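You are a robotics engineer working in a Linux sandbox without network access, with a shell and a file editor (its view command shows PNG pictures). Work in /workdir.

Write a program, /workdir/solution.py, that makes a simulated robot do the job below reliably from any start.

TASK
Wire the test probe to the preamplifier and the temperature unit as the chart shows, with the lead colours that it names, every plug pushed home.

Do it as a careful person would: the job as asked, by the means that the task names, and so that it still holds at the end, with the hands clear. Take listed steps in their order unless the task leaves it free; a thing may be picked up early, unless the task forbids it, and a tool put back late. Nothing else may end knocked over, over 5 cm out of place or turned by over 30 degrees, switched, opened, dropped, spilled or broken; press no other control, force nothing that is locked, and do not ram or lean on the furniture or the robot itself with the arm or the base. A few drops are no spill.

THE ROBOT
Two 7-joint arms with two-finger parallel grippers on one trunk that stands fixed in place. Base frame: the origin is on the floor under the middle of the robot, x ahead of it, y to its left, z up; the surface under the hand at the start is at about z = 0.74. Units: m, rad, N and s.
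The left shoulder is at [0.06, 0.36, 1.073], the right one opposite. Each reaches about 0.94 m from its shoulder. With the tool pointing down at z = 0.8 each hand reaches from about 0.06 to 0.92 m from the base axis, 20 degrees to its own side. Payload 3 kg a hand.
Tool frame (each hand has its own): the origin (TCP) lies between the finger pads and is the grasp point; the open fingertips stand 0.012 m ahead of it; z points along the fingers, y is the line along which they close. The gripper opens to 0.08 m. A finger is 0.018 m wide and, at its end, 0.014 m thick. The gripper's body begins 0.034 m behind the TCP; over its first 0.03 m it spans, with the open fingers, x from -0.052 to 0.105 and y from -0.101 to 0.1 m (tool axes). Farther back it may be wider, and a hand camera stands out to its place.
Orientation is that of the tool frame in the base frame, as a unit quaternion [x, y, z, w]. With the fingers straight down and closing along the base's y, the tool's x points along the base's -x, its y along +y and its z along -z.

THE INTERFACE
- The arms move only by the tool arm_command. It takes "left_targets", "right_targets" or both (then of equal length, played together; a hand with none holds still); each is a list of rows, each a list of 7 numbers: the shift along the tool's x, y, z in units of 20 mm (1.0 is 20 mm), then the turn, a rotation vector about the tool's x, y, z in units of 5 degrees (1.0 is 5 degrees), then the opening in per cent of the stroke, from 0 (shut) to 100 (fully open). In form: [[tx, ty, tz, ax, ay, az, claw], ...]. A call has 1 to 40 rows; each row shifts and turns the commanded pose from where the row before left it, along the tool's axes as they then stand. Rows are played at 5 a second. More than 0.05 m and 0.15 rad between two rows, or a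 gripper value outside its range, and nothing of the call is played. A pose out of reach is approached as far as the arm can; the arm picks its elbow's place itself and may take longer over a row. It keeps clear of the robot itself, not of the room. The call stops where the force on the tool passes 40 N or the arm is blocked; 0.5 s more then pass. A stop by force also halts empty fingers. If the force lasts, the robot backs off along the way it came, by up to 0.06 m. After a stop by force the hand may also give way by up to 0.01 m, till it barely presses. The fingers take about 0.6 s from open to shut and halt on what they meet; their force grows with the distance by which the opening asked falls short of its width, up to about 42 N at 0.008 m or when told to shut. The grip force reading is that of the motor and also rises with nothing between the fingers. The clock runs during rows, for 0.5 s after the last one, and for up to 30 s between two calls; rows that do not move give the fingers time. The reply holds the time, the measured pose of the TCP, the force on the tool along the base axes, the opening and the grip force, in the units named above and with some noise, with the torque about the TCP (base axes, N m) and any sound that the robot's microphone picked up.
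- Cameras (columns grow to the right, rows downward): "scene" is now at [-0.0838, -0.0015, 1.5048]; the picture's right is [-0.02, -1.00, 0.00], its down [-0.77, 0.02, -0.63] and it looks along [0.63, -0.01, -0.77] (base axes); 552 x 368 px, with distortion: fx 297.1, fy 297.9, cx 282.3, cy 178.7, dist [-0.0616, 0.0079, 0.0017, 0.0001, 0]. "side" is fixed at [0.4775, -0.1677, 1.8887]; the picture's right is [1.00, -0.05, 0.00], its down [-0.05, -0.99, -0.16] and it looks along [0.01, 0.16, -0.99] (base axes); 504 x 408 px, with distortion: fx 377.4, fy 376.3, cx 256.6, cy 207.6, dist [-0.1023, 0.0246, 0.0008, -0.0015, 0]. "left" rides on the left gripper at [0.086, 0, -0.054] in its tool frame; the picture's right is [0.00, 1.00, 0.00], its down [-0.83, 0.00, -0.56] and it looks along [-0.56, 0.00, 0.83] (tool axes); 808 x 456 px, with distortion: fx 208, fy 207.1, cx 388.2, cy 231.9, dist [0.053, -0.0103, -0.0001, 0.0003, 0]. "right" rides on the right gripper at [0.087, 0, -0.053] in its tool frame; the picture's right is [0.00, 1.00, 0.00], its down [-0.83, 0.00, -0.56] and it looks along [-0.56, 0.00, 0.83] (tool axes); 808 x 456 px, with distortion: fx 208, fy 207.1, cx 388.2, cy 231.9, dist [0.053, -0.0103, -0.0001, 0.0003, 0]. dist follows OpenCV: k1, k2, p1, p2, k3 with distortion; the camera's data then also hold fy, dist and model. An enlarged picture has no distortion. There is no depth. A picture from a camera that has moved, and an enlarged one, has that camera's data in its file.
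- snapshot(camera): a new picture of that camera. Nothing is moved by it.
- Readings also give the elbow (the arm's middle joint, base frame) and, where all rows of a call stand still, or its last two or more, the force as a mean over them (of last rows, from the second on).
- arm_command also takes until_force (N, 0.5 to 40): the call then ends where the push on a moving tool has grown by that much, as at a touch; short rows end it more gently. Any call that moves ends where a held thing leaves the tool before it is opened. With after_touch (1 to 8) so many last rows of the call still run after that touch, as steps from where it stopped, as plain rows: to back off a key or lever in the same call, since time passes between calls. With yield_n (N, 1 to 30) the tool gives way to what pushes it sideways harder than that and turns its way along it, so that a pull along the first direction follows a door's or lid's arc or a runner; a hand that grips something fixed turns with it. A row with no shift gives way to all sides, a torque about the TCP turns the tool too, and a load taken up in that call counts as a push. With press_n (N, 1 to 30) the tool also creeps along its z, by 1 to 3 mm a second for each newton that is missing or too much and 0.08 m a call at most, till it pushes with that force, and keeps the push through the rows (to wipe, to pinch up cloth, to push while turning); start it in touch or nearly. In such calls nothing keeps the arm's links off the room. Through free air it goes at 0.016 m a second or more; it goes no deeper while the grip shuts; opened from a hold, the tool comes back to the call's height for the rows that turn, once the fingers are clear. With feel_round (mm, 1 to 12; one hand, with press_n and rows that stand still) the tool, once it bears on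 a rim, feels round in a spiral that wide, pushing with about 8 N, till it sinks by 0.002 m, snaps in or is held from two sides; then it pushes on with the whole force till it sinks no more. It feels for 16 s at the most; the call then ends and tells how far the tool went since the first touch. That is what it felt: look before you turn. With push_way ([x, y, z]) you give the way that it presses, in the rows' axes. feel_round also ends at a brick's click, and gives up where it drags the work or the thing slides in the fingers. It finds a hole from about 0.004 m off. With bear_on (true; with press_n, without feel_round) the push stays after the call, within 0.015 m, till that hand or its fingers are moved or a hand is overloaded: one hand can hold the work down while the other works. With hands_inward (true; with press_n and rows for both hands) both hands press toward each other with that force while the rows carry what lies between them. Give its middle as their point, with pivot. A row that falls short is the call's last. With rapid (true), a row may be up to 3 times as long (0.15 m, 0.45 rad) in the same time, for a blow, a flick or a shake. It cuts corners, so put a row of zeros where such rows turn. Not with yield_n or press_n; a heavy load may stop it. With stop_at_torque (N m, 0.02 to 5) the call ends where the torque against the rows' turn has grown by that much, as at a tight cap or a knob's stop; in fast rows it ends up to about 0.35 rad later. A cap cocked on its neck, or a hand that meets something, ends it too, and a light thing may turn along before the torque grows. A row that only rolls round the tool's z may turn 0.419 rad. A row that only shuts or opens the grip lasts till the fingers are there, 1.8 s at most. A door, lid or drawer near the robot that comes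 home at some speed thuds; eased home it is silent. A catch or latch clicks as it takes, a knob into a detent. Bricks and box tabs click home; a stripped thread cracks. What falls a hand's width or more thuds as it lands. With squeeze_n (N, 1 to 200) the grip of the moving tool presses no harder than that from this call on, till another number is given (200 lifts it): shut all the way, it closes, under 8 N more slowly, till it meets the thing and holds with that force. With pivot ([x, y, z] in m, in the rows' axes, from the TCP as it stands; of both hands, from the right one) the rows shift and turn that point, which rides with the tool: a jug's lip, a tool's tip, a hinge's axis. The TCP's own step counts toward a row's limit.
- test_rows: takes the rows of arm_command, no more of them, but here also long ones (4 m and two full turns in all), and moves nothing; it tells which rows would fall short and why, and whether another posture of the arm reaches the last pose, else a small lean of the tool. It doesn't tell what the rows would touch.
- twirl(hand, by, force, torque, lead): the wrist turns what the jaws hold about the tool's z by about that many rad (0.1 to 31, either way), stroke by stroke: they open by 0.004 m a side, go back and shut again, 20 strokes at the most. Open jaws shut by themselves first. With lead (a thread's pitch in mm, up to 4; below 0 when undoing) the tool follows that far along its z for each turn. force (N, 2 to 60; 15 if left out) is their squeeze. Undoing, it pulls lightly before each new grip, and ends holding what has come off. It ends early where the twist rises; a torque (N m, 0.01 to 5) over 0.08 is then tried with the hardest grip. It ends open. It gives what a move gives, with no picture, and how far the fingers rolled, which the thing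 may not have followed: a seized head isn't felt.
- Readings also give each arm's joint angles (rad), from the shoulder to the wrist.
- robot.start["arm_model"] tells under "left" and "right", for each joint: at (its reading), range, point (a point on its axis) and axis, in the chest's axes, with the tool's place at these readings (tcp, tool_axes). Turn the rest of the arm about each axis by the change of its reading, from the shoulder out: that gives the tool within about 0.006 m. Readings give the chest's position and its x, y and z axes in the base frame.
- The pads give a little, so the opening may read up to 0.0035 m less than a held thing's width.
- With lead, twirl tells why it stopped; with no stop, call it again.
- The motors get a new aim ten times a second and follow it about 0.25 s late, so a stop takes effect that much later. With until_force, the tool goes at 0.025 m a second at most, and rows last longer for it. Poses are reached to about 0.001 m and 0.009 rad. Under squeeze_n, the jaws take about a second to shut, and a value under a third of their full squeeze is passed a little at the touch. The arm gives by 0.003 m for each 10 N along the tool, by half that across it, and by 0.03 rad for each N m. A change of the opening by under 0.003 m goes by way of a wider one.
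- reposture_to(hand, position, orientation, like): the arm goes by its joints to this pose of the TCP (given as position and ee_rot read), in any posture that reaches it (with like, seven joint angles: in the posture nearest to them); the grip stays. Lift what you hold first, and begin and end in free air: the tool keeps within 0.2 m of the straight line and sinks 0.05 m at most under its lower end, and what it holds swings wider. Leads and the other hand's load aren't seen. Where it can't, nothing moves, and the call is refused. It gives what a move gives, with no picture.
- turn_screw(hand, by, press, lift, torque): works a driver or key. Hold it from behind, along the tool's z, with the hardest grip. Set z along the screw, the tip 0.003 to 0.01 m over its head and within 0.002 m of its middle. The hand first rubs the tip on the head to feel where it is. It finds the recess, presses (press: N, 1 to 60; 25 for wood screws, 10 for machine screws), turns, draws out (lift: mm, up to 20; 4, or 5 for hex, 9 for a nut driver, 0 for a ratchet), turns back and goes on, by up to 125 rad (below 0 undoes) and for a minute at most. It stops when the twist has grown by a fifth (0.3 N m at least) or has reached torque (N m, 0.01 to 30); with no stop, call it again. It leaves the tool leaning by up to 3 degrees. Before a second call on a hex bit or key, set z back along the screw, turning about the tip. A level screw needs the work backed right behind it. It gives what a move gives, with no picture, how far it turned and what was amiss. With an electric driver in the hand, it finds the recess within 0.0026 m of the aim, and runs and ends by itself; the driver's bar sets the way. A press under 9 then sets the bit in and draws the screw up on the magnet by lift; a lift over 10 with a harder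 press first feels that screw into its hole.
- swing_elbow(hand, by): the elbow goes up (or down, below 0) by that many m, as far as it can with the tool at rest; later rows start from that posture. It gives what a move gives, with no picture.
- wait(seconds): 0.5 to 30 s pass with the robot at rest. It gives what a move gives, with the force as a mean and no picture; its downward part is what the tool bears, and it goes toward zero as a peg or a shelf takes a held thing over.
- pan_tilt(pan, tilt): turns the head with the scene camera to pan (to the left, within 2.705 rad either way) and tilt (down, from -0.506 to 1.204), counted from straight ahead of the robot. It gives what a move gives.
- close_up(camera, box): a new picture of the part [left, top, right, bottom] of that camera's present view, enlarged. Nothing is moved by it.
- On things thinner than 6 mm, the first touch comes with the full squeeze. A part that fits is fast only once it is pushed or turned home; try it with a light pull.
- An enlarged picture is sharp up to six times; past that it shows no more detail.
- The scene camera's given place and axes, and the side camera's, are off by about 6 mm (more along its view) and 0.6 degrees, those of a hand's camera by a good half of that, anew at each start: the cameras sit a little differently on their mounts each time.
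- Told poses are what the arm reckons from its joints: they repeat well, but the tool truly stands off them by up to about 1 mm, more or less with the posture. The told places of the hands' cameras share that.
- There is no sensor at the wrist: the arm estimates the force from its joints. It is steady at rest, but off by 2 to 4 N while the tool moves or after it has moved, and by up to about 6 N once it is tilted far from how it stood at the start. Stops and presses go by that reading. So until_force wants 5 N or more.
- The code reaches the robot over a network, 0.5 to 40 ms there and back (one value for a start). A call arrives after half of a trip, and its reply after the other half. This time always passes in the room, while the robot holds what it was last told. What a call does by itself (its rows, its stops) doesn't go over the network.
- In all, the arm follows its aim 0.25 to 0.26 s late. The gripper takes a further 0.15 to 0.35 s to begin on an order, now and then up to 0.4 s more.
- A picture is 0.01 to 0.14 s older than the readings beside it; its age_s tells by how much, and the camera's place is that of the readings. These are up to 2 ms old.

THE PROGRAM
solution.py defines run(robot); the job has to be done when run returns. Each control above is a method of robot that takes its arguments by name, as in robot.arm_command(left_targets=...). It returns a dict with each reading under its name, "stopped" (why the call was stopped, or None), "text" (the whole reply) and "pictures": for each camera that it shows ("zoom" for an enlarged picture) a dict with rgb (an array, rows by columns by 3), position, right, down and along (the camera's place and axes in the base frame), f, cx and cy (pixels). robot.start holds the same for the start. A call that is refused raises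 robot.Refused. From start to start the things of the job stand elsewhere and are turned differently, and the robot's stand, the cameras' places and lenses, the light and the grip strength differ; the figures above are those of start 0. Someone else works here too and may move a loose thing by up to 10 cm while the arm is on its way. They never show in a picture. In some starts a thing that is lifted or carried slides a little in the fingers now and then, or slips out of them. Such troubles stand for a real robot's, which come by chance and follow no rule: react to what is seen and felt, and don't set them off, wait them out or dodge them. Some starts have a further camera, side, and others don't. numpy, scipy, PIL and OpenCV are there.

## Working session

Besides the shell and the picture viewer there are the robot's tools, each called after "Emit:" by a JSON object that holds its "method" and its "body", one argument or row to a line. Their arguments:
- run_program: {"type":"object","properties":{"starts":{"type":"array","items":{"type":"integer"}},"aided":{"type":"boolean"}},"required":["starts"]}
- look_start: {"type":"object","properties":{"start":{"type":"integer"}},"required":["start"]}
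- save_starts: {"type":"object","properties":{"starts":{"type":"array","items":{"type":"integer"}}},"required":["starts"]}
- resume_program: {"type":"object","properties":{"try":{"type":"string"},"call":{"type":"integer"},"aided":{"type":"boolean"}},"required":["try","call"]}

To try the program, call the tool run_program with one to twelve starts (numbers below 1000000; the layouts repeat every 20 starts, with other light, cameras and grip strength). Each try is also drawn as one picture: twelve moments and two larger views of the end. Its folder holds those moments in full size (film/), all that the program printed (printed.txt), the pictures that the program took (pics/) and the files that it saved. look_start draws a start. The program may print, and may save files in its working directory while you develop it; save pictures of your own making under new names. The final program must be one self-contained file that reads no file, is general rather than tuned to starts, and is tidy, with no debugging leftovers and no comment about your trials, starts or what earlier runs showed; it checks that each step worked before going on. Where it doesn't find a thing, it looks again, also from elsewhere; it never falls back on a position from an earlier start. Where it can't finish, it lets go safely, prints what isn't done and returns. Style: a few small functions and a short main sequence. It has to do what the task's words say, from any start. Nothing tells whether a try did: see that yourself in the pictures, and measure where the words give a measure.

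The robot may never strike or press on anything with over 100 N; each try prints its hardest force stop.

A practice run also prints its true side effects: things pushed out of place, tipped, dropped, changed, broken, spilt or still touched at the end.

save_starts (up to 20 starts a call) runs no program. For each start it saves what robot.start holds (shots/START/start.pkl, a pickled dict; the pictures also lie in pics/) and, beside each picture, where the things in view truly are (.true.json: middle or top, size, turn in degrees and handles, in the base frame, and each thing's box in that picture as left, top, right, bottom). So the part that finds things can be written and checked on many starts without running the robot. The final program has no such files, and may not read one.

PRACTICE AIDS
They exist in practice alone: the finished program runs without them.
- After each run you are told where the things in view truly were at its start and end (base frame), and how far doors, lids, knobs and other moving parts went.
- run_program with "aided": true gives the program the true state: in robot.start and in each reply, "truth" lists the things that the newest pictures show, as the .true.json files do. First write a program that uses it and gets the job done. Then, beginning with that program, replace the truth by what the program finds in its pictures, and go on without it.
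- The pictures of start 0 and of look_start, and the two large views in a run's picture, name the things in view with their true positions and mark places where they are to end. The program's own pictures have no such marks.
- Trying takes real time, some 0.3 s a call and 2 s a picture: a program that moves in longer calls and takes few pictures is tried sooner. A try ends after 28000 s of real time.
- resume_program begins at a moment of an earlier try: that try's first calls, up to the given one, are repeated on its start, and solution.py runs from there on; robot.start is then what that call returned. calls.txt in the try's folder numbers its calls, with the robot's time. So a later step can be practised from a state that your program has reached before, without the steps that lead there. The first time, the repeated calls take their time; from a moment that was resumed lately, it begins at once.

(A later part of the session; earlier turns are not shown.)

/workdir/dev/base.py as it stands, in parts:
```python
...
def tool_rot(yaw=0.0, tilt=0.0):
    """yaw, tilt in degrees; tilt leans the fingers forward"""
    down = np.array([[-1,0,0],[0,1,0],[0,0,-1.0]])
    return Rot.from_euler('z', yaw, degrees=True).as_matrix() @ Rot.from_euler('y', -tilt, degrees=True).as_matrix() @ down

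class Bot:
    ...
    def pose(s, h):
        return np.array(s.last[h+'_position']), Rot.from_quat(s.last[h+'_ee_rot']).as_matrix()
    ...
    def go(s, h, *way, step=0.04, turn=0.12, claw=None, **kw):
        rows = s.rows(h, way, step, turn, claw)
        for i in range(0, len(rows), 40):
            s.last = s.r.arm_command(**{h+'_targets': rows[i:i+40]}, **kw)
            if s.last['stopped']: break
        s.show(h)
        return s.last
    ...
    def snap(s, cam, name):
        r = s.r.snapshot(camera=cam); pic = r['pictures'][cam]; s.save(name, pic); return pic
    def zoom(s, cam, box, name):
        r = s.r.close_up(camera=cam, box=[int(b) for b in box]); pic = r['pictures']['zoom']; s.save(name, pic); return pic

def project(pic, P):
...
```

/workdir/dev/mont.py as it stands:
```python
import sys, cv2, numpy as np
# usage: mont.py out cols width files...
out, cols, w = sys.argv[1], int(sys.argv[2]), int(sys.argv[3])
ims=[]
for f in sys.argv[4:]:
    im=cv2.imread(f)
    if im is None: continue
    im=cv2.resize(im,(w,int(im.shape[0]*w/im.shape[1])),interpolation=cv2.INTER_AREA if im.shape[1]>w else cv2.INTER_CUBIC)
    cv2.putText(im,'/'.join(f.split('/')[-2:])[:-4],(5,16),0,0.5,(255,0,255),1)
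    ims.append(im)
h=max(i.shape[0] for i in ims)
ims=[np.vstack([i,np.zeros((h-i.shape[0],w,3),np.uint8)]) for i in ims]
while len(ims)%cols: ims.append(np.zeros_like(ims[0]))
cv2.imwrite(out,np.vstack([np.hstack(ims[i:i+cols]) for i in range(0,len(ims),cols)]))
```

View /workdir/v/m.png

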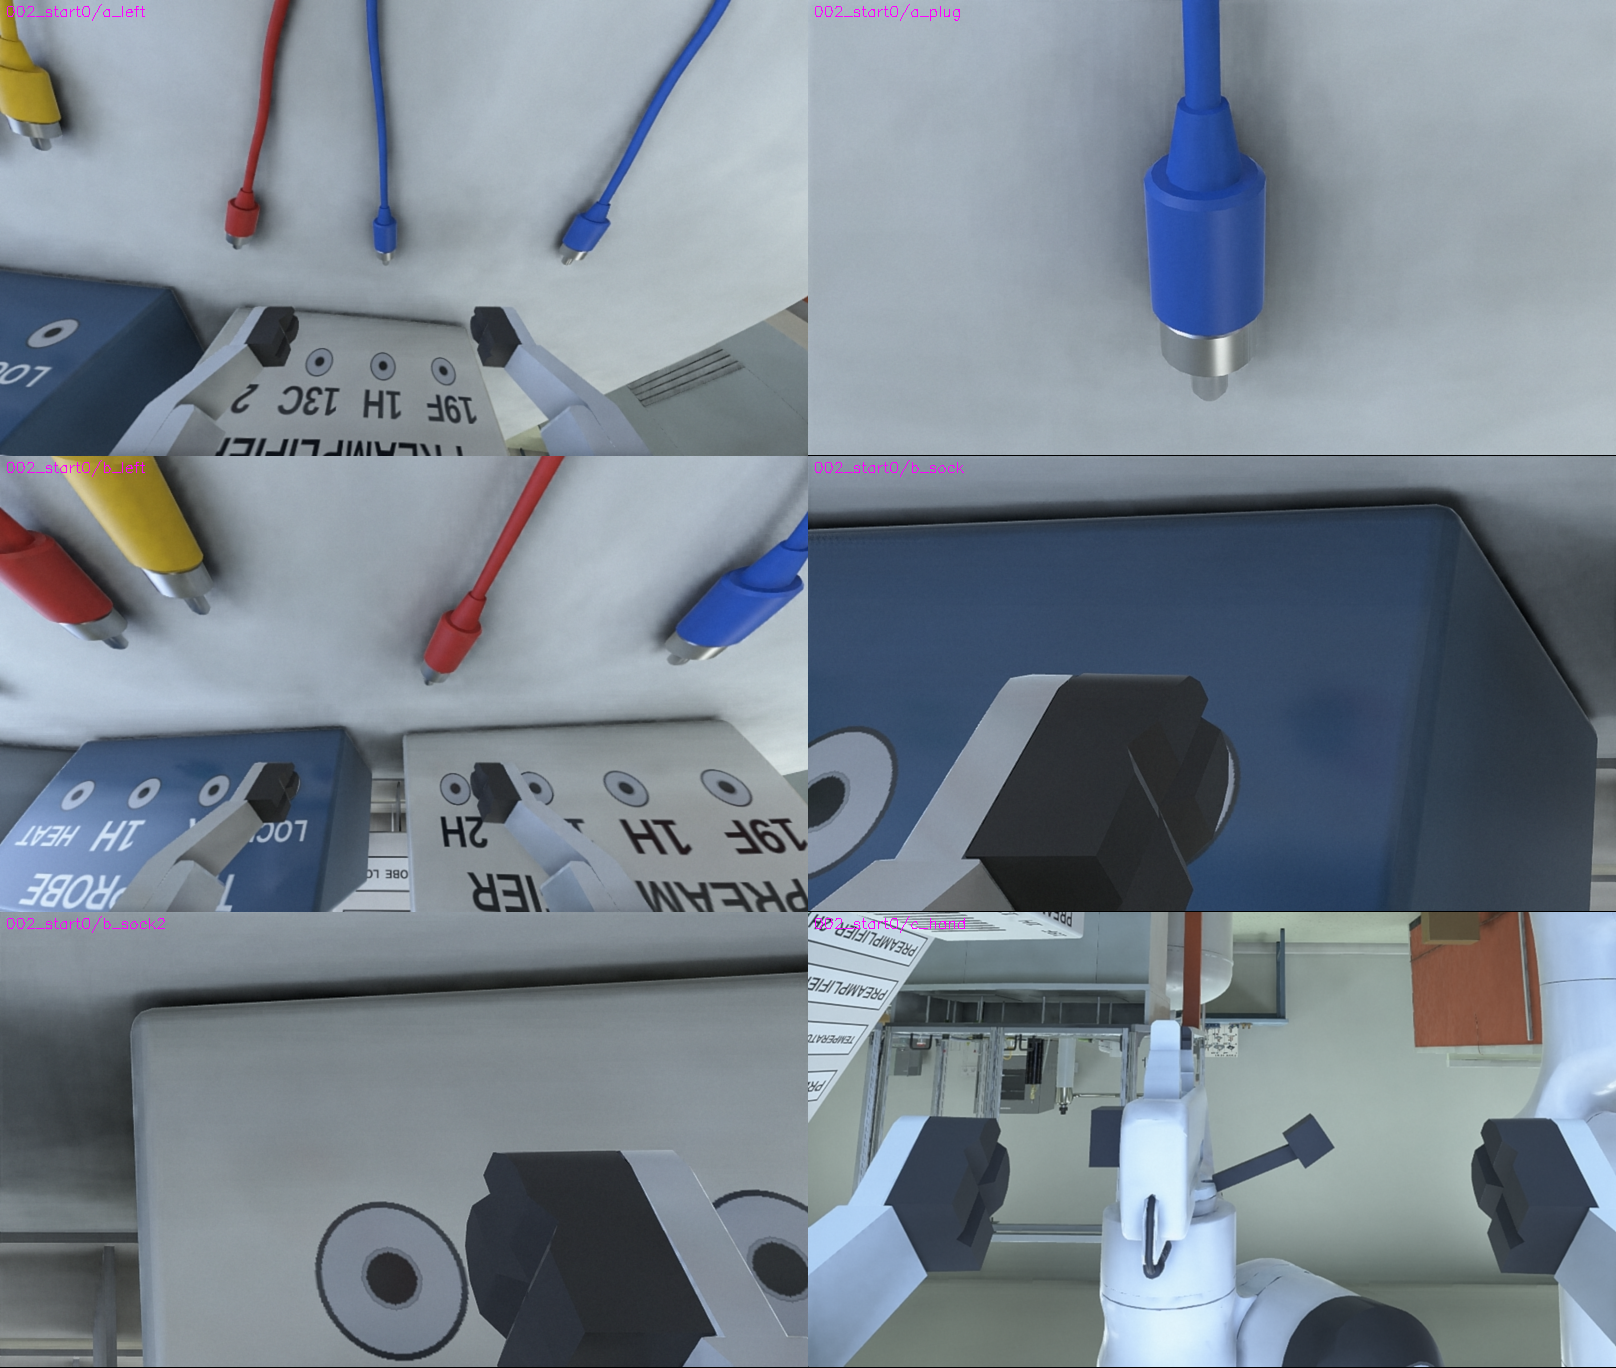

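View /workdir/v/m2.png

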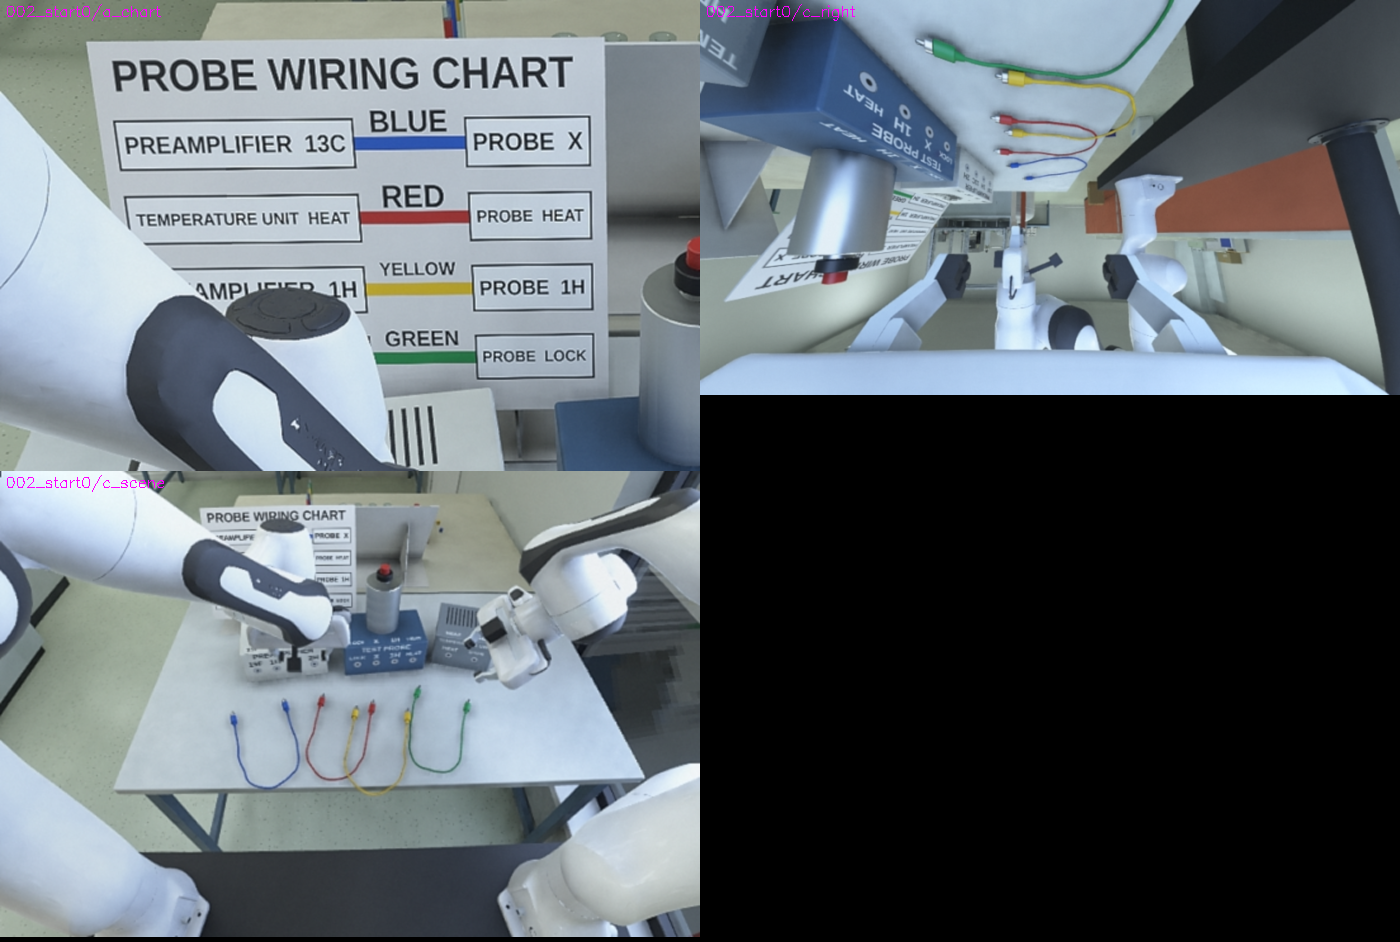

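```bash
cd /workdir; cat > dev/m1.py <<'EOF'
import sys; sys.path.insert(0,'dev')
from base import *
def ray(pic,uv):
    uv=np.atleast_2d(np.array(uv,float))
    K=np.array([[pic['f'],0,pic['cx']],[0,pic.get('fy',pic['f']),pic['cy']],[0,0,1]])
    xy=cv2.undistortPoints(uv[:,None],K,np.array(pic.get('dist',np.zeros(5)),float))[:,0]
    return xy[:,:1]*pic['right']+xy[:,1:]*pic['down']+pic['along']
def hit(pic,uv,p0,n):
    d=ray(pic,uv); t=((np.array(p0)-pic['position'])@n)/(d@n); return pic['position']+t[:,None]*d
def ortho(pic,o,ex,ey,w,h,res):
    X,Y=np.meshgrid((np.arange(w)-w/2)*res,(np.arange(h)-h/2)*res)
    P=np.array(o)+X[...,None]*np.array(ex)+Y[...,None]*np.array(ey)
    uv=project(pic,P.reshape(-1,3)).reshape(h,w,2).astype(np.float32)
    return cv2.remap(pic['rgb'],uv[...,0],uv[...,1],cv2.INTER_CUBIC)
def grid(im,step):
    im=im.copy();h,w=im.shape[:2]
    for k in range(-30,31):
        c=(255,0,255) if k==0 else (255,255,0)
        x=int(w/2+k*step); y=int(h/2+k*step)
        if 0<=x<w: im[::4,x]=c
        if 0<=y<h: im[y,::4]=c
    return im
if __name__=='__main__':
    R='runs/002_start0/'
    L=lambda n: pickle.load(open(R+n+'.pkl','rb'))[0]
    a=np.radians(17); u=np.array([np.cos(a),np.sin(a),0]); v=np.array([np.sin(a),-np.cos(a),0])
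    im1=grid(ortho(L('a_plug'),[0.525,0.168,0.748],u,v,800,400,0.0001),50)
    a=np.radians(8); u=np.array([np.cos(a),np.sin(a),0]); v=np.array([np.sin(a),-np.cos(a),0])
    o=np.array([0.699,0.181,0.79])-0.075*u
    im2=grid(ortho(L('b_left'),o,v,[0,0,-1],800,400,0.000333),30)
    im3=grid(ortho(L('a_left'),o,v,[0,0,-1],800,400,0.000333),30)
    a=np.radians(5); u=np.array([np.cos(a),np.sin(a),0]); v=np.array([np.sin(a),-np.cos(a),0])
    o=np.array([0.707,-0.088,0.79])-0.07*u
    im4=grid(ortho(L('b_left'),o,v,[0,0,-1],800,400,0.000333),30)
    im5=grid(ortho(L('c_hand'),[0.4987,0.0999,0.9504+0.06],[1,0,0],[0,0,-1],800,400,0.0005),20)
    im6=grid(ortho(L('c_hand'),[0.4987,0.0999-0.04,0.9504+0.06],[1,0,0],[0,0,-1],800,400,0.0005),20)
    cv2.imwrite('v/m.png',np.vstack([np.hstack([im1,im2]),np.hstack([im3,im4]),np.hstack([im5,im6])])[...,::-1])
EOF
python3 dev/m1.py
```

```text
(no output)
```

View /workdir/v/m.png

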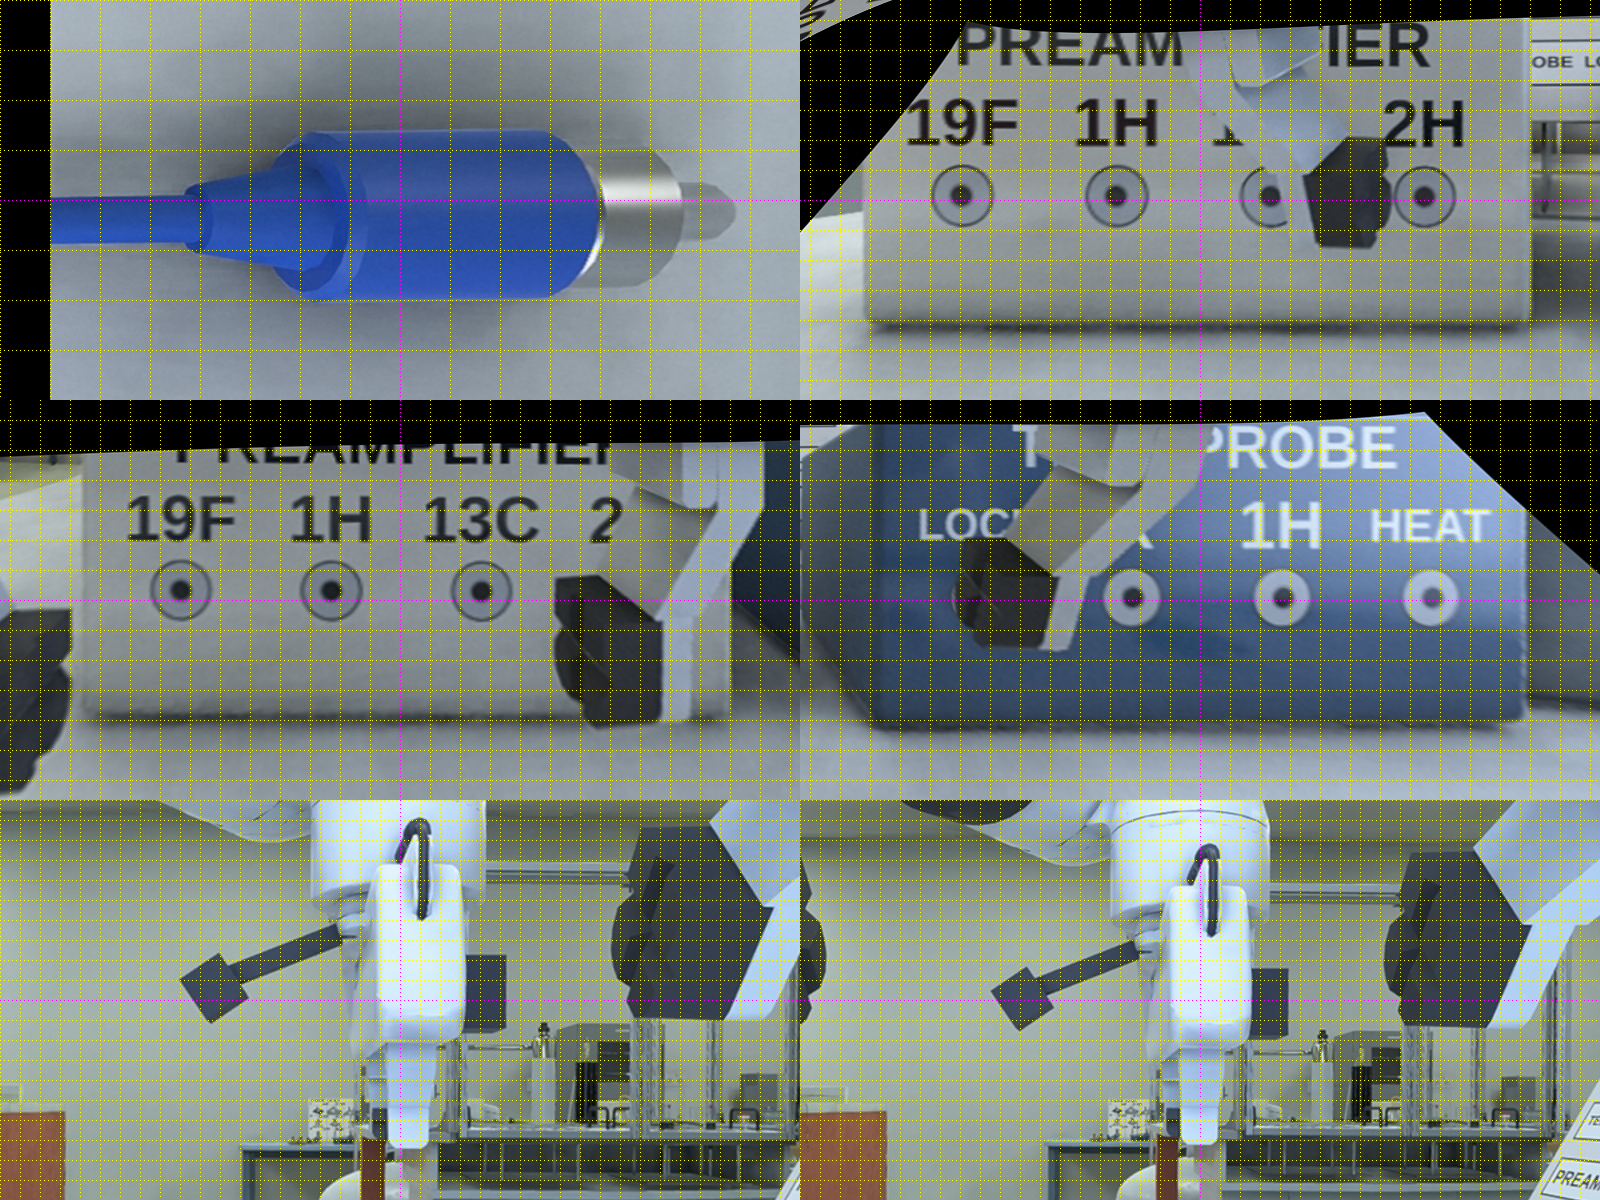

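```bash
cd /workdir; python3 -c "
import sys; sys.path.insert(0,'dev')
from base import *
np.set_printoptions(precision=4,suppress=True,linewidth=200)
ims=[]
for i in range(20):
    s=pickle.load(open(f'shots/{i}/start.pkl','rb'))
    o=[]
    for h in ('left','right'):
        p=s['pictures'][h]; R=Rot.from_quat(s[h+'_ee_rot']).as_matrix()
        o+=[R.T@(p['position']-s[h+'_position']),(R.T@p['along']).round(3)]
    q=s['pictures']['scene']
    print(i,*o,p['rgb'].shape[:2],p['f'],p['cx'],p['cy'],p['dist'][:2],q['position'].round(2),q['f'])
    ims.append(cv2.resize(s['pictures']['left']['rgb'][...,::-1],(404,228),interpolation=cv2.INTER_AREA))
cv2.imwrite('v/m.png',np.vstack([np.hstack(ims[j:j+4]) for j in range(0,20,4)]))
"
```

```text
0 [ 0.085   0.0006 -0.0537] [-0.562  0.002  0.828] [ 0.0855  0.0006 -0.0537] [-0.563  0.002  0.827] (456, 808) 208.0 388.2 231.9 [ 0.053  -0.0103] [-0.08 -0.    1.5 ] 297.1
1 [ 0.0862  0.0014 -0.0539] [-0.562 -0.001  0.827] [ 0.0862  0.0008 -0.0538] [-0.561  0.001  0.828] (456, 808) 208.0 388.2 231.9 [ 0.053  -0.0103] [-0.09 -0.02  1.49] 301.4
2 [ 0.0855 -0.0001 -0.0537] [-0.561  0.001  0.828] [ 0.0856  0.0002 -0.0537] [-0.562  0.001  0.827] (456, 808) 208.0 388.2 231.9 [ 0.053  -0.0103] [-0.09  0.    1.5 ] 289.8
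3 [ 0.0869 -0.0012 -0.0535] [-0.562  0.     0.827] [ 0.0866 -0.0009 -0.0537] [-0.562  0.001  0.827] (456, 808) 208.0 388.2 231.9 [ 0.053  -0.0103] [-0.09  0.    1.5 ] 251.5
4 [ 0.0856  0.0003 -0.0536] [-0.563 -0.002  0.826] [ 0.0857  0.0002 -0.0535] [-0.563 -0.001  0.826] (456, 808) 208.0 388.2 231.9 [ 0.053  -0.0103] [-0.09 -0.    1.5 ] 305.3
5 [ 0.0877 -0.0005 -0.0535] [-0.561  0.001  0.828] [ 0.087  -0.0004 -0.0536] [-0.561  0.     0.828] (456, 808) 208.0 388.2 231.9 [ 0.053  -0.0103] [-0.09  0.01  1.5 ] 243.1
6 [ 0.0875 -0.0011 -0.0537] [-0.561 -0.002  0.828] [ 0.0872 -0.0009 -0.0537] [-0.561 -0.001  0.828] (456, 808) 208.0 388.2 231.9 [ 0.053  -0.0103] [-0.09 -0.    1.5 ] 304.6
7 [ 0.0858  0.0005 -0.0538] [-0.563  0.002  0.827] [ 0.0858  0.0008 -0.0537] [-0.564  0.     0.826] (456, 808) 208.0 388.2 231.9 [ 0.053  -0.0103] [-0.09  0.01  1.5 ] 297.9
8 [ 0.0877  0.0005 -0.0537] [-0.562 -0.001  0.827] [ 0.0877  0.0004 -0.0537] [-0.562 -0.001  0.827] (456, 808) 208.0 388.2 231.9 [ 0.053  -0.0103] [-0.09 -0.01  1.5 ] 245.0
9 [ 0.0871  0.0011 -0.0534] [-0.562 -0.001  0.827] [ 0.0868  0.0004 -0.0535] [-0.563  0.     0.827] (456, 808) 208.0 388.2 231.9 [ 0.053  -0.0103] [-0.09 -0.01  1.5 ] 244.8
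10 [ 0.0877  0.0003 -0.0538] [-0.564 -0.002  0.826] [ 0.0872 -0.0001 -0.0535] [-0.563 -0.     0.827] (456, 808) 208.0 388.2 231.9 [ 0.053  -0.0103] [-0.09 -0.01  1.5 ] 303.2
11 [ 0.0875 -0.0006 -0.0535] [-0.562  0.001  0.827] [ 0.0875 -0.0005 -0.0537] [-0.562  0.001  0.827] (456, 808) 208.0 388.2 231.9 [ 0.053  -0.0103] [-0.08 -0.    1.51] 285.1
12 [ 0.0857 -0.0009 -0.0528] [-0.562  0.001  0.827] [ 0.0864 -0.0008 -0.0537] [-0.563  0.002  0.827] (456, 808) 208.0 388.2 231.9 [ 0.053  -0.0103] [-0.09  0.04  1.52] 255.2
13 [ 0.0876  0.     -0.0537] [-0.562  0.001  0.827] [ 0.0875  0.0001 -0.0536] [-0.563  0.001  0.827] (456, 808) 208.0 388.2 231.9 [ 0.053  -0.0103] [-0.08  0.    1.51] 257.6
14 [ 0.0878  0.0008 -0.0539] [-0.562  0.001  0.827] [ 0.0873  0.0004 -0.054 ] [-0.561  0.002  0.828] (456, 808) 208.0 388.2 231.9 [ 0.053  -0.0103] [-0.09 -0.02  1.5 ] 300.7
15 [ 0.0867  0.0012 -0.0534] [-0.563 -0.001  0.826] [ 0.0868  0.0012 -0.0536] [-0.564 -0.002  0.826] (456, 808) 208.0 388.2 231.9 [ 0.053  -0.0103] [-0.1  -0.03  1.5 ] 248.8
16 [ 0.0871  0.0009 -0.054 ] [-0.562 -0.001  0.828] [ 0.087   0.0007 -0.0538] [-0.562  0.001  0.827] (456, 808) 208.0 388.2 231.9 [ 0.053  -0.0103] [-0.08 -0.01  1.51] 286.5
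17 [ 0.0856 -0.0004 -0.0537] [-0.563  0.001  0.826] [ 0.0855 -0.0003 -0.0537] [-0.563  0.     0.827] (456, 808) 208.0 388.2 231.9 [ 0.053  -0.0103] [-0.08 -0.    1.5 ] 261.5
18 [ 0.0858 -0.0006 -0.0537] [-0.562  0.     0.827] [ 0.0859 -0.0007 -0.0537] [-0.562  0.001  0.827] (456, 808) 208.0 388.2 231.9 [ 0.053  -0.0103] [-0.09 -0.02  1.5 ] 279.5
19 [ 0.0875 -0.001  -0.0537] [-0.563 -0.002  0.826] [ 0.0871 -0.001  -0.0537] [-0.564 -0.001  0.826] (456, 808) 208.0 388.2 231.9 [ 0.053  -0.0103] [-0.08 -0.01  1.51] 249.7
```

View /workdir/v/m.png

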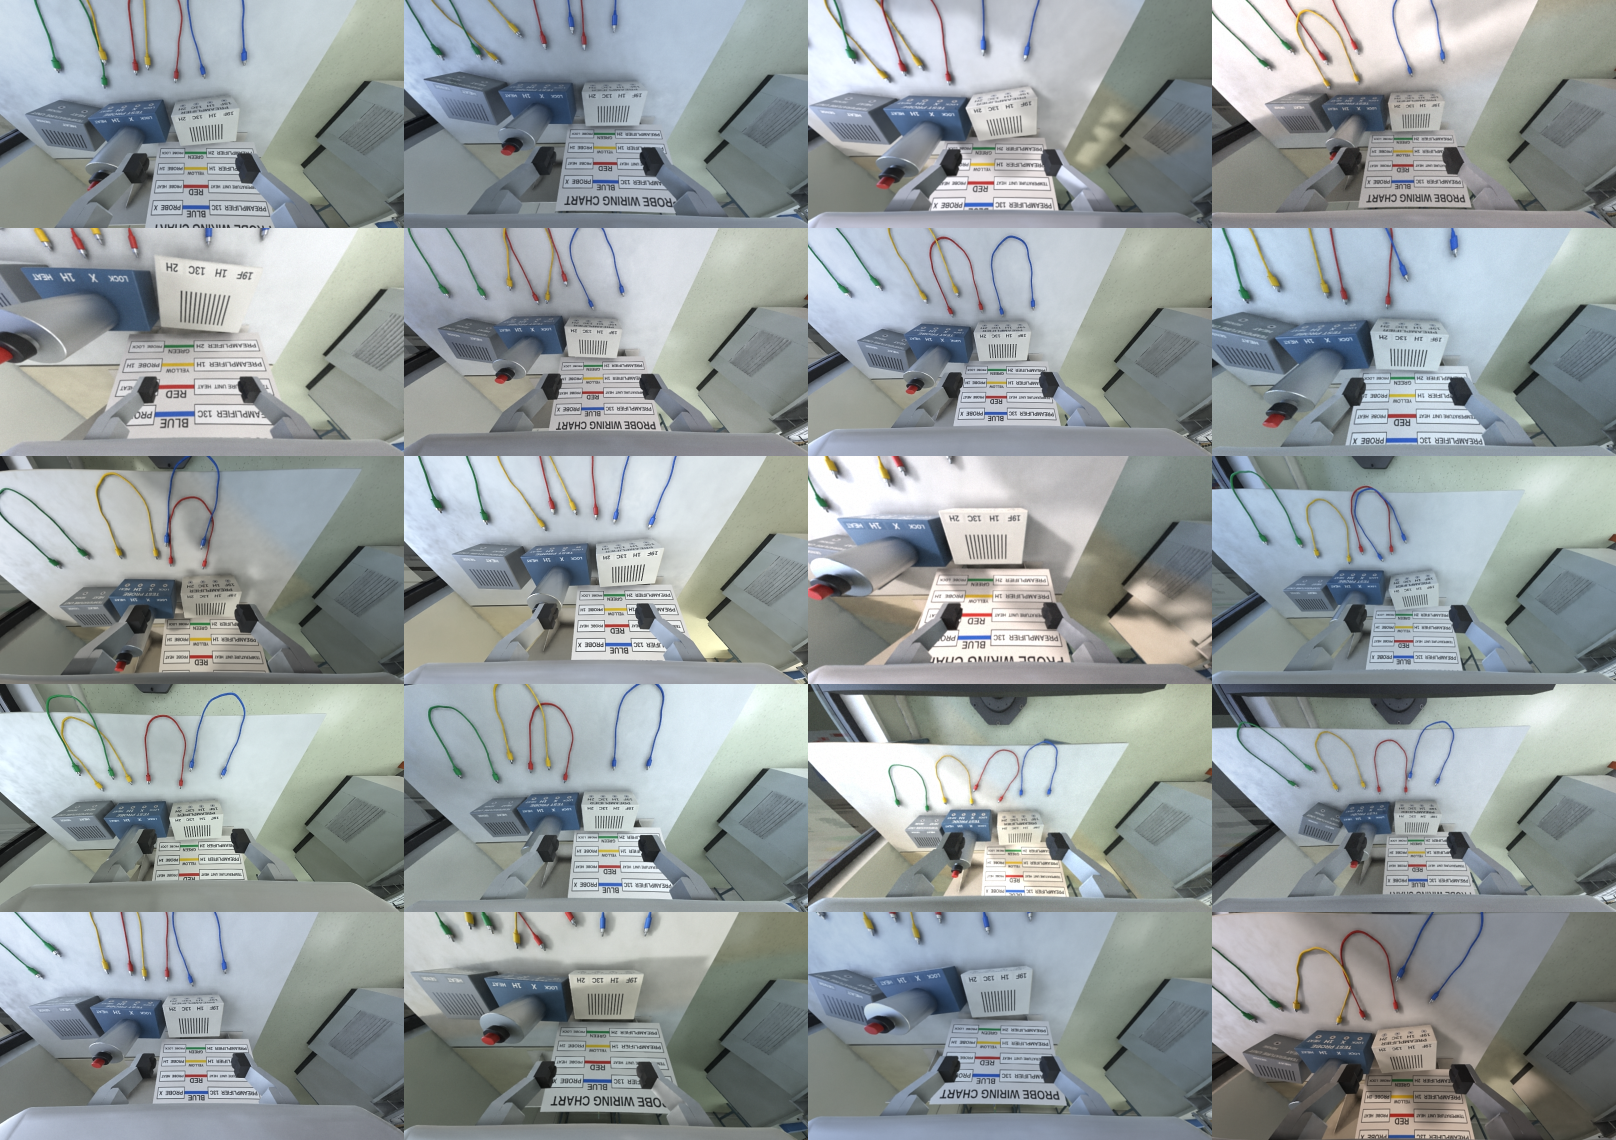

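```bash
cd /workdir; cat dev/base.py > solution.py; cat >> solution.py <<'EOF'

def unit(deg): return np.array([np.cos(np.radians(deg)), np.sin(np.radians(deg)), 0])
def zoom_at(b, cam, P, half, name):
    c = b.cams[cam]; p, R = b.pose(cam)
    pic = dict(c, position=p+R@c['position'], right=R@c['right'], down=R@c['down'], along=R@c['along'])
    u, v = project(pic, P)[0]
    hv = half*456/808
    u = np.clip(u, half, 808-half); v = np.clip(v, hv, 456-hv)
    return b.zoom(cam, [u-half, v-hv, u+half, v+hv], name)
def setup(b):
    b.cams = {}
    for h in ('left', 'right'):
        p, R = b.pose(h); c = b.r.start['pictures'][h]
        b.cams[h] = dict(c, position=R.T@(c['position']-p), right=R.T@c['right'], down=R.T@c['down'], along=R.T@c['along'])

def run(robot):
    b = Bot(robot); setup(b)
    up = np.array([0, 0, 1.0])
    P = np.array([0.525, 0.168, 0.7555]); R = tool_rot(17, 22)
    b.go('right', ([0.50, -0.30, 0.95], tool_rot(70, 20)), ([0.50, -0.30, 0.81], None))
    b.go('left', (P+0.15*up, R), (P+0.03*up, R), claw=50)
    b.go('left', (P, R), step=0.01)
    b.snap('left', 'a0')
    zoom_at(b, 'left', P, 100, 'a1')
    zoom_at(b, 'right', P, 67, 'a2')
    b.go('left', (P, R), claw=0)
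    b.go('left', (P, R), claw=0)
    zoom_at(b, 'left', P, 100, 'a3')
    S = np.array([0.6351, -0.0692, 0.79]); n = unit(5); R = tool_rot(5, 22)
    Q = S - 0.05*n + 0.0075*up
    b.go('left', (P+0.06*up, None), (Q, R), step=0.02)
    b.go('left', (Q, R))
    b.snap('left', 'b0')
    zoom_at(b, 'left', Q, 100, 'b1')
    zoom_at(b, 'right', Q+0.02*n, 67, 'b2')
    b.snap('scene', 'b3')
    for d in np.arange(0.040, 0.005, -0.002):
        r = b.go('left', (S - d*n + 0.0075*up, R), until_force=25)
        print(round(d, 3), (np.array(r['left_position'])-S)@n, [l for l in r['text'].split('\n') if 'ound' in l or 'click' in l])
        if abs(r['left_wrist_force'][0]) > 20 or r['stopped']: break
    print(r['text'])
    zoom_at(b, 'left', Q+0.02*n, 100, 'c1')
    zoom_at(b, 'right', Q+0.02*n, 67, 'c2')
    print(b.snap('side', 'c3') is None, [t for t in b.r.snapshot(camera='scene')['truth'] if 'blue plug' in t['name'] or 'probe' in t['name']])
EOF
```

```text
(no output)
```

Emit:
{"method": "run_program", "body": {
  "starts": [0],
  "aided": true
}}

```text
start 0: the program ran to its end; ended at 26 s after 37 calls; force stops 0; side effects: coax blue b is still touched; picture: runs/003_start0/film.png
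truly, at the start (base frame, m): blue lead middle [0.381, 0.192, 0.743]; blue plug middle [0.485, 0.294, 0.748], turned -73.0 degrees; blue plug middle [0.525, 0.168, 0.748], turned -73.0 degrees; red lead middle [0.399, 0.036, 0.743]; red plug middle [0.539, 0.076, 0.748], turned -101.0 degrees; red plug middle [0.513, -0.054, 0.748], turned -102.0 degrees; yellow lead middle [0.362, -0.055, 0.744]; yellow plug middle [0.497, -0.01, 0.748], turned -100.0 degrees; yellow plug middle [0.484, -0.141, 0.748], turned -99.0 degrees; green lead middle [0.413, -0.199, 0.743]; green plug middle [0.562, -0.177, 0.748], turned -113.0 degrees; green plug middle [0.511, -0.298, 0.748], turned -113.0 degrees; preamplifier middle [0.699, 0.181, 0.793], turned -82.0 degrees; temperature unit middle [0.724, -0.322, 0.793], turned -105.0 degrees; test probe middle [0.707, -0.088, 0.88], turned -85.0 degrees; wiring chart middle [0.899, 0.19, 0.903], turned -90.0 degrees
truly, at the end (base frame, m): blue lead middle [0.476, 0.055, 0.753]; blue plug middle [0.484, 0.275, 0.748], turned -16.0 degrees; blue plug middle [0.627, -0.071, 0.79], turned -86.0 degrees; red lead middle [0.399, 0.036, 0.743]; red plug middle [0.539, 0.076, 0.748], turned -101.0 degrees; red plug middle [0.513, -0.054, 0.748], turned -102.0 degrees; yellow lead middle [0.363, -0.055, 0.744]; yellow plug middle [0.497, -0.01, 0.748], turned -100.0 degrees; yellow plug middle [0.484, -0.141, 0.748], turned -99.0 degrees; green lead middle [0.413, -0.199, 0.743]; green plug middle [0.562, -0.177, 0.748], turned -113.0 degrees; green plug middle [0.511, -0.298, 0.748], turned -113.0 degrees; test probe middle [0.722, -0.087, 0.88], turned -87.0 degrees; temperature unit middle [0.724, -0.322, 0.793], turned -105.0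 degrees; preamplifier middle [0.699, 0.181, 0.793], turned -82.0 degrees; wiring chart middle [0.899, 0.19, 0.903], turned -90.0 degrees
.7963] q=[-0.042, 0.981, 0.009, 0.188] F=[-19.8, 2.9, 1.3] T=[-0.07, 0.02, -0.05] w=0.0146 g=41.8 stop=None pics=[]
0.018 -0.019708443142368248 []
t=22.8 left p=[0.6212, -0.0695, 0.7972] q=[-0.041, 0.981, 0.009, 0.188] F=[-15.3, -0.7, -0.6] T=[0.11, -0.13, -0.09] w=0.0146 g=42.0 stop=None pics=[]
0.016 -0.013873253026299584 []
t=23.5 left p=[0.6212, -0.0697, 0.797] q=[-0.046, 0.98, 0.007, 0.194] F=[-14.3, 1.7, -0.8] T=[0.05, -0.05, -0.01] w=0.0146 g=42.1 stop=None pics=[]
0.014 -0.013890684174849115 []
t=24.2 left p=[0.6223, -0.0699, 0.7973] q=[-0.041, 0.981, 0.009, 0.191] F=[-17.0, 2.5, -0.7] T=[0.09, -0.07, 0.04] w=0.0146 g=41.7 stop=None pics=[]
0.012 -0.012812301155497738 []
t=24.9 left p=[0.6248, -0.0706, 0.7972] q=[-0.04, 0.981, 0.008, 0.191] F=[-16.4, 1.8, -1.6] T=[0.01, -0.18, -0.04] w=0.0146 g=42.0 stop=None pics=[]
0.01 -0.010382823430191677 []
t=25.6 left p=[0.6276, -0.0707, 0.7982] q=[-0.043, 0.981, 0.011, 0.188] F=[-15.5, 1.1, -1.1] T=[0.05, -0.16, 0.04] w=0.0146 g=42.9 stop=None pics=[]
0.008 -0.00760219384980953 []
t=26.3 left p=[0.6288, -0.0703, 0.7979] q=[-0.043, 0.981, 0.007, 0.189] F=[-15.3, 0.0, -0.3] T=[0.05, -0.12, -0.09] w=0.0146 g=41.9 stop=None pics=[]
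0.006 -0.006371897915000394 []
time: 26.3
left_position: [0.6288, -0.0703, 0.7979]
left_ee_rot: [-0.043, 0.981, 0.007, 0.189]
left_wrist_force: [-15.3, 0.0, -0.3]
left_ft_torque: [0.05, -0.12, -0.09]
left_gripper_width: 0.0146
left_grip_force: 41.9
left_joint angles: [0.637, 0.796, 0.019, 1.691, -0.648, 0.445, 1.295]
left_elbow: [0.287, 0.19, 1.235]
right_position: [0.4999, -0.2999, 0.8101]
right_ee_rot: [-0.565, 0.806, 0.098, 0.142]
right_wrist_force: [0.5, 1.2, -0.7]
right_ft_torque: [0.02, -0.02, -0.12]
right_gripper_width: 0.0799
right_grip_force: 0.2
right_joint angles: [0.267, 0.267, -0.099, 2.541, 1.147, 0.356, -2.14]
right_elbow: [0.219, -0.325, 1.356]
left joints allow a turn about the tool's z of: [5.236, -1.745]
chest position: [-0.0004, 0.0, 1.0731]
chest axes: [[1.0, 0.0, 0.0003], [0.0, 1.0, 0.0], [-0.0003, 0.0, 1.0]]
head pan, tilt: [-0.019, 0.883]
False [{'name': 'blue plug', 'centre': [0.484, 0.275, 0.748], 'size': [0.016, 0.016, 0.05], 'yaw': -16.0, 'tilt': 90, 'foot_top_z': [0.74, 0.756]}, {'name': 'blue plug', 'centre': [0.627, -0.071, 0.79], 'size': [0.016, 0.016, 0.05], 'yaw': -86.0, 'tilt': 102, 'foot_top_z': [0.777, 0.803]}, {'name': 'test probe', 'centre': [0.722, -0.087, 0.88], 'size': [0.22, 0.14, 0.28], 'yaw': -87.0, 'tilt': 0, 'foot_top_z': [0.74, 1.02]}]
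```

```bash
cd /workdir; R=$(ls -d runs/* | tail -1); cat $R/printed.txt | cut -c1-220; python3 dev/mont.py v/m.png 3 600 $R/a?.png $R/b?.png $R/c?.png
```

```text
t=3.5 right p=[0.4999, -0.2998, 0.8102] q=[-0.566, 0.806, 0.098, 0.143] F=[0.4, 1.6, 0.8] T=[-0.12, -0.08, -0.18] w=0.0799 g=0.0 stop=None pics=[]
t=5.7 left p=[0.5253, 0.1684, 0.7846] q=[-0.145, 0.971, 0.03, 0.188] F=[-0.8, 0.3, 0.7] T=[-0.02, -0.08, -0.18] w=0.0401 g=0.1 stop=None pics=[]
t=6.8 left p=[0.5246, 0.1679, 0.7562] q=[-0.146, 0.971, 0.026, 0.189] F=[-0.9, -0.5, 0.9] T=[0.1, -0.15, -0.18] w=0.0401 g=0.1 stop=None pics=[]
t=8.1 left p=[0.5253, 0.1674, 0.7558] q=[-0.146, 0.971, 0.027, 0.19] F=[-0.2, -0.1, 1.3] T=[0.03, 0.07, -0.17] w=0.0146 g=42.1 stop=None pics=[]
t=8.9 left p=[0.5252, 0.1678, 0.7559] q=[-0.145, 0.971, 0.029, 0.186] F=[-1.0, 0.6, 1.0] T=[-0.08, -0.01, -0.08] w=0.0146 g=41.8 stop=None pics=[]
t=12.6 left p=[0.5845, -0.0731, 0.7963] q=[-0.043, 0.98, 0.011, 0.192] F=[-0.7, 1.7, -0.5] T=[-0.01, 0.01, -0.14] w=0.0146 g=41.7 stop=None pics=[]
t=13.3 left p=[0.5855, -0.0732, 0.797] q=[-0.042, 0.981, 0.006, 0.192] F=[-1.4, 1.4, -0.5] T=[-0.01, -0.13, -0.21] w=0.0146 g=42.1 stop=None pics=[]
t=14.3 left p=[0.5954, -0.0728, 0.7978] q=[-0.042, 0.981, 0.011, 0.188] F=[-1.4, 0.0, 0.3] T=[-0.02, -0.11, -0.02] w=0.0146 g=42.1 stop=None pics=[]
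0.04 -0.03986269018813383 []
t=15.0 left p=[0.5972, -0.0727, 0.7976] q=[-0.042, 0.98, 0.007, 0.192] F=[-0.8, 0.9, 0.3] T=[-0.02, -0.04, -0.21] w=0.0146 g=41.7 stop=None pics=[]
0.038 -0.038060824157294004 []
t=15.7 left p=[0.5991, -0.0724, 0.7973] q=[-0.042, 0.981, 0.007, 0.192] F=[-1.7, 0.6, -0.3] T=[-0.05, -0.22, -0.06] w=0.0146 g=42.3 stop=None pics=[]
0.036 -0.03614190750809538 []
t=16.4 left p=[0.6011, -0.0726, 0.7971] q=[-0.047, 0.981, 0.008, 0.187] F=[-1.8, 1.8, -0.1] T=[-0.13, -0.15, -0.09] w=0.0146 g=42.0 stop=None pics=[]
0.034 -0.03416694926046142 []
t=17.1 left p=[0.6032, -0.0717, 0.7983] q=[-0.042, 0.98, 0.011, 0.192] F=[-2.0, -0.7, 0.4] T=[0.13, -0.13, -0.03] w=0.0146 g=42.1 stop=None pics=[]
0.032 -0.031996500225995865 []
t=17.8 left p=[0.605, -0.0718, 0.7969] q=[-0.042, 0.981, 0.007, 0.192] F=[-0.6, 0.6, 0.1] T=[0.01, -0.04, -0.18] w=0.0146 g=41.8 stop=None pics=[]
0.03 -0.030212065343705467 []
t=18.5 left p=[0.6071, -0.0718, 0.7981] q=[-0.042, 0.981, 0.007, 0.192] F=[-1.5, 0.0, 0.2] T=[-0.07, -0.1, -0.01] w=0.0146 g=41.7 stop=None pics=[]
0.028 -0.02812005647771281 []
t=19.2 left p=[0.6096, -0.0709, 0.7969] q=[-0.042, 0.981, 0.007, 0.187] F=[-1.1, 1.3, -0.8] T=[0.04, -0.16, -0.1] w=0.0146 g=41.5 stop=None pics=[]
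0.026 -0.025551129564010497 []
t=19.9 left p=[0.6113, -0.0721, 0.7975] q=[-0.045, 0.98, 0.012, 0.192] F=[-2.9, -1.7, 0.3] T=[0.15, -0.2, -0.04] w=0.0146 g=42.3 stop=None pics=[]
0.024 -0.023962185468551795 []
t=20.6 left p=[0.6114, -0.0715, 0.7977] q=[-0.041, 0.981, 0.007, 0.191] F=[-4.5, -0.7, 0.2] T=[-0.01, 0.0, -0.09] w=0.0146 g=42.5 stop=None pics=[]
0.022 -0.023810272553093925 []
t=21.4 left p=[0.6116, -0.0717, 0.7977] q=[-0.045, 0.981, 0.009, 0.19] F=[-13.2, 2.2, 1.9] T=[0.07, -0.01, 0.03] w=0.0146 g=42.5 stop=None pics=[]
0.02 -0.02362846476202513 []
t=22.1 left p=[0.6155, -0.0713, 0.7963] q=[-0.042, 0.981, 0.009, 0.188] F=[-19.8, 2.9, 1.3] T=[-0.07, 0.02, -0.05] w=0.0146 g=41.8 stop=None pics=[]
0.018 -0.019708443142368248 []
t=22.8 left p=[0.6212, -0.0695, 0.7972] q=[-0.041, 0.981, 0.009, 0.188] F=[-15.3, -0.7, -0.6] T=[0.11, -0.13, -0.09] w=0.0146 g=42.0 stop=None pics=[]
0.016 -0.013873253026299584 []
t=23.5 left p=[0.6212, -0.0697, 0.797] q=[-0.046, 0.98, 0.007, 0.194] F=[-14.3, 1.7, -0.8] T=[0.05, -0.05, -0.01] w=0.0146 g=42.1 stop=None pics=[]
0.014 -0.013890684174849115 []
t=24.2 left p=[0.6223, -0.0699, 0.7973] q=[-0.041, 0.981, 0.009, 0.191] F=[-17.0, 2.5, -0.7] T=[0.09, -0.07, 0.04] w=0.0146 g=41.7 stop=None pics=[]
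0.012 -0.012812301155497738 []
t=24.9 left p=[0.6248, -0.0706, 0.7972] q=[-0.04, 0.981, 0.008, 0.191] F=[-16.4, 1.8, -1.6] T=[0.01, -0.18, -0.04] w=0.0146 g=42.0 stop=None pics=[]
0.01 -0.010382823430191677 []
t=25.6 left p=[0.6276, -0.0707, 0.7982] q=[-0.043, 0.981, 0.011, 0.188] F=[-15.5, 1.1, -1.1] T=[0.05, -0.16, 0.04] w=0.0146 g=42.9 stop=None pics=[]
0.008 -0.00760219384980953 []
t=26.3 left p=[0.6288, -0.0703, 0.7979] q=[-0.043, 0.981, 0.007, 0.189] F=[-15.3, 0.0, -0.3] T=[0.05, -0.12, -0.09] w=0.0146 g=41.9 stop=None pics=[]
0.006 -0.006371897915000394 []
time: 26.3
left_position: [0.6288, -0.0703, 0.7979]
left_ee_rot: [-0.043, 0.981, 0.007, 0.189]
left_wrist_force: [-15.3, 0.0, -0.3]
left_ft_torque: [0.05, -0.12, -0.09]
left_gripper_width: 0.0146
left_grip_force: 41.9
left_joint angles: [0.637, 0.796, 0.019, 1.691, -0.648, 0.445, 1.295]
left_elbow: [0.287, 0.19, 1.235]
right_position: [0.4999, -0.2999, 0.8101]
right_ee_rot: [-0.565, 0.806, 0.098, 0.142]
right_wrist_force: [0.5, 1.2, -0.7]
right_ft_torque: [0.02, -0.02, -0.12]
right_gripper_width: 0.0799
right_grip_force: 0.2
right_joint angles: [0.267, 0.267, -0.099, 2.541, 1.147, 0.356, -2.14]
right_elbow: [0.219, -0.325, 1.356]
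left joints allow a turn about the tool's z of: [5.236, -1.745]
chest position: [-0.0004, 0.0, 1.0731]
chest axes: [[1.0, 0.0, 0.0003], [0.0, 1.0, 0.0], [-0.0003, 0.0, 1.0]]
head pan, tilt: [-0.019, 0.883]
False [{'name': 'blue plug', 'centre': [0.484, 0.275, 0.748], 'size': [0.016, 0.016, 0.05], 'yaw': -16.0, 'tilt': 90, 'foot_top_z': [0.74, 0.756]}, {'name': 'blue plug', 'centre': [0.627, -0.071, 0.79], 'size': [0.016, 0
```

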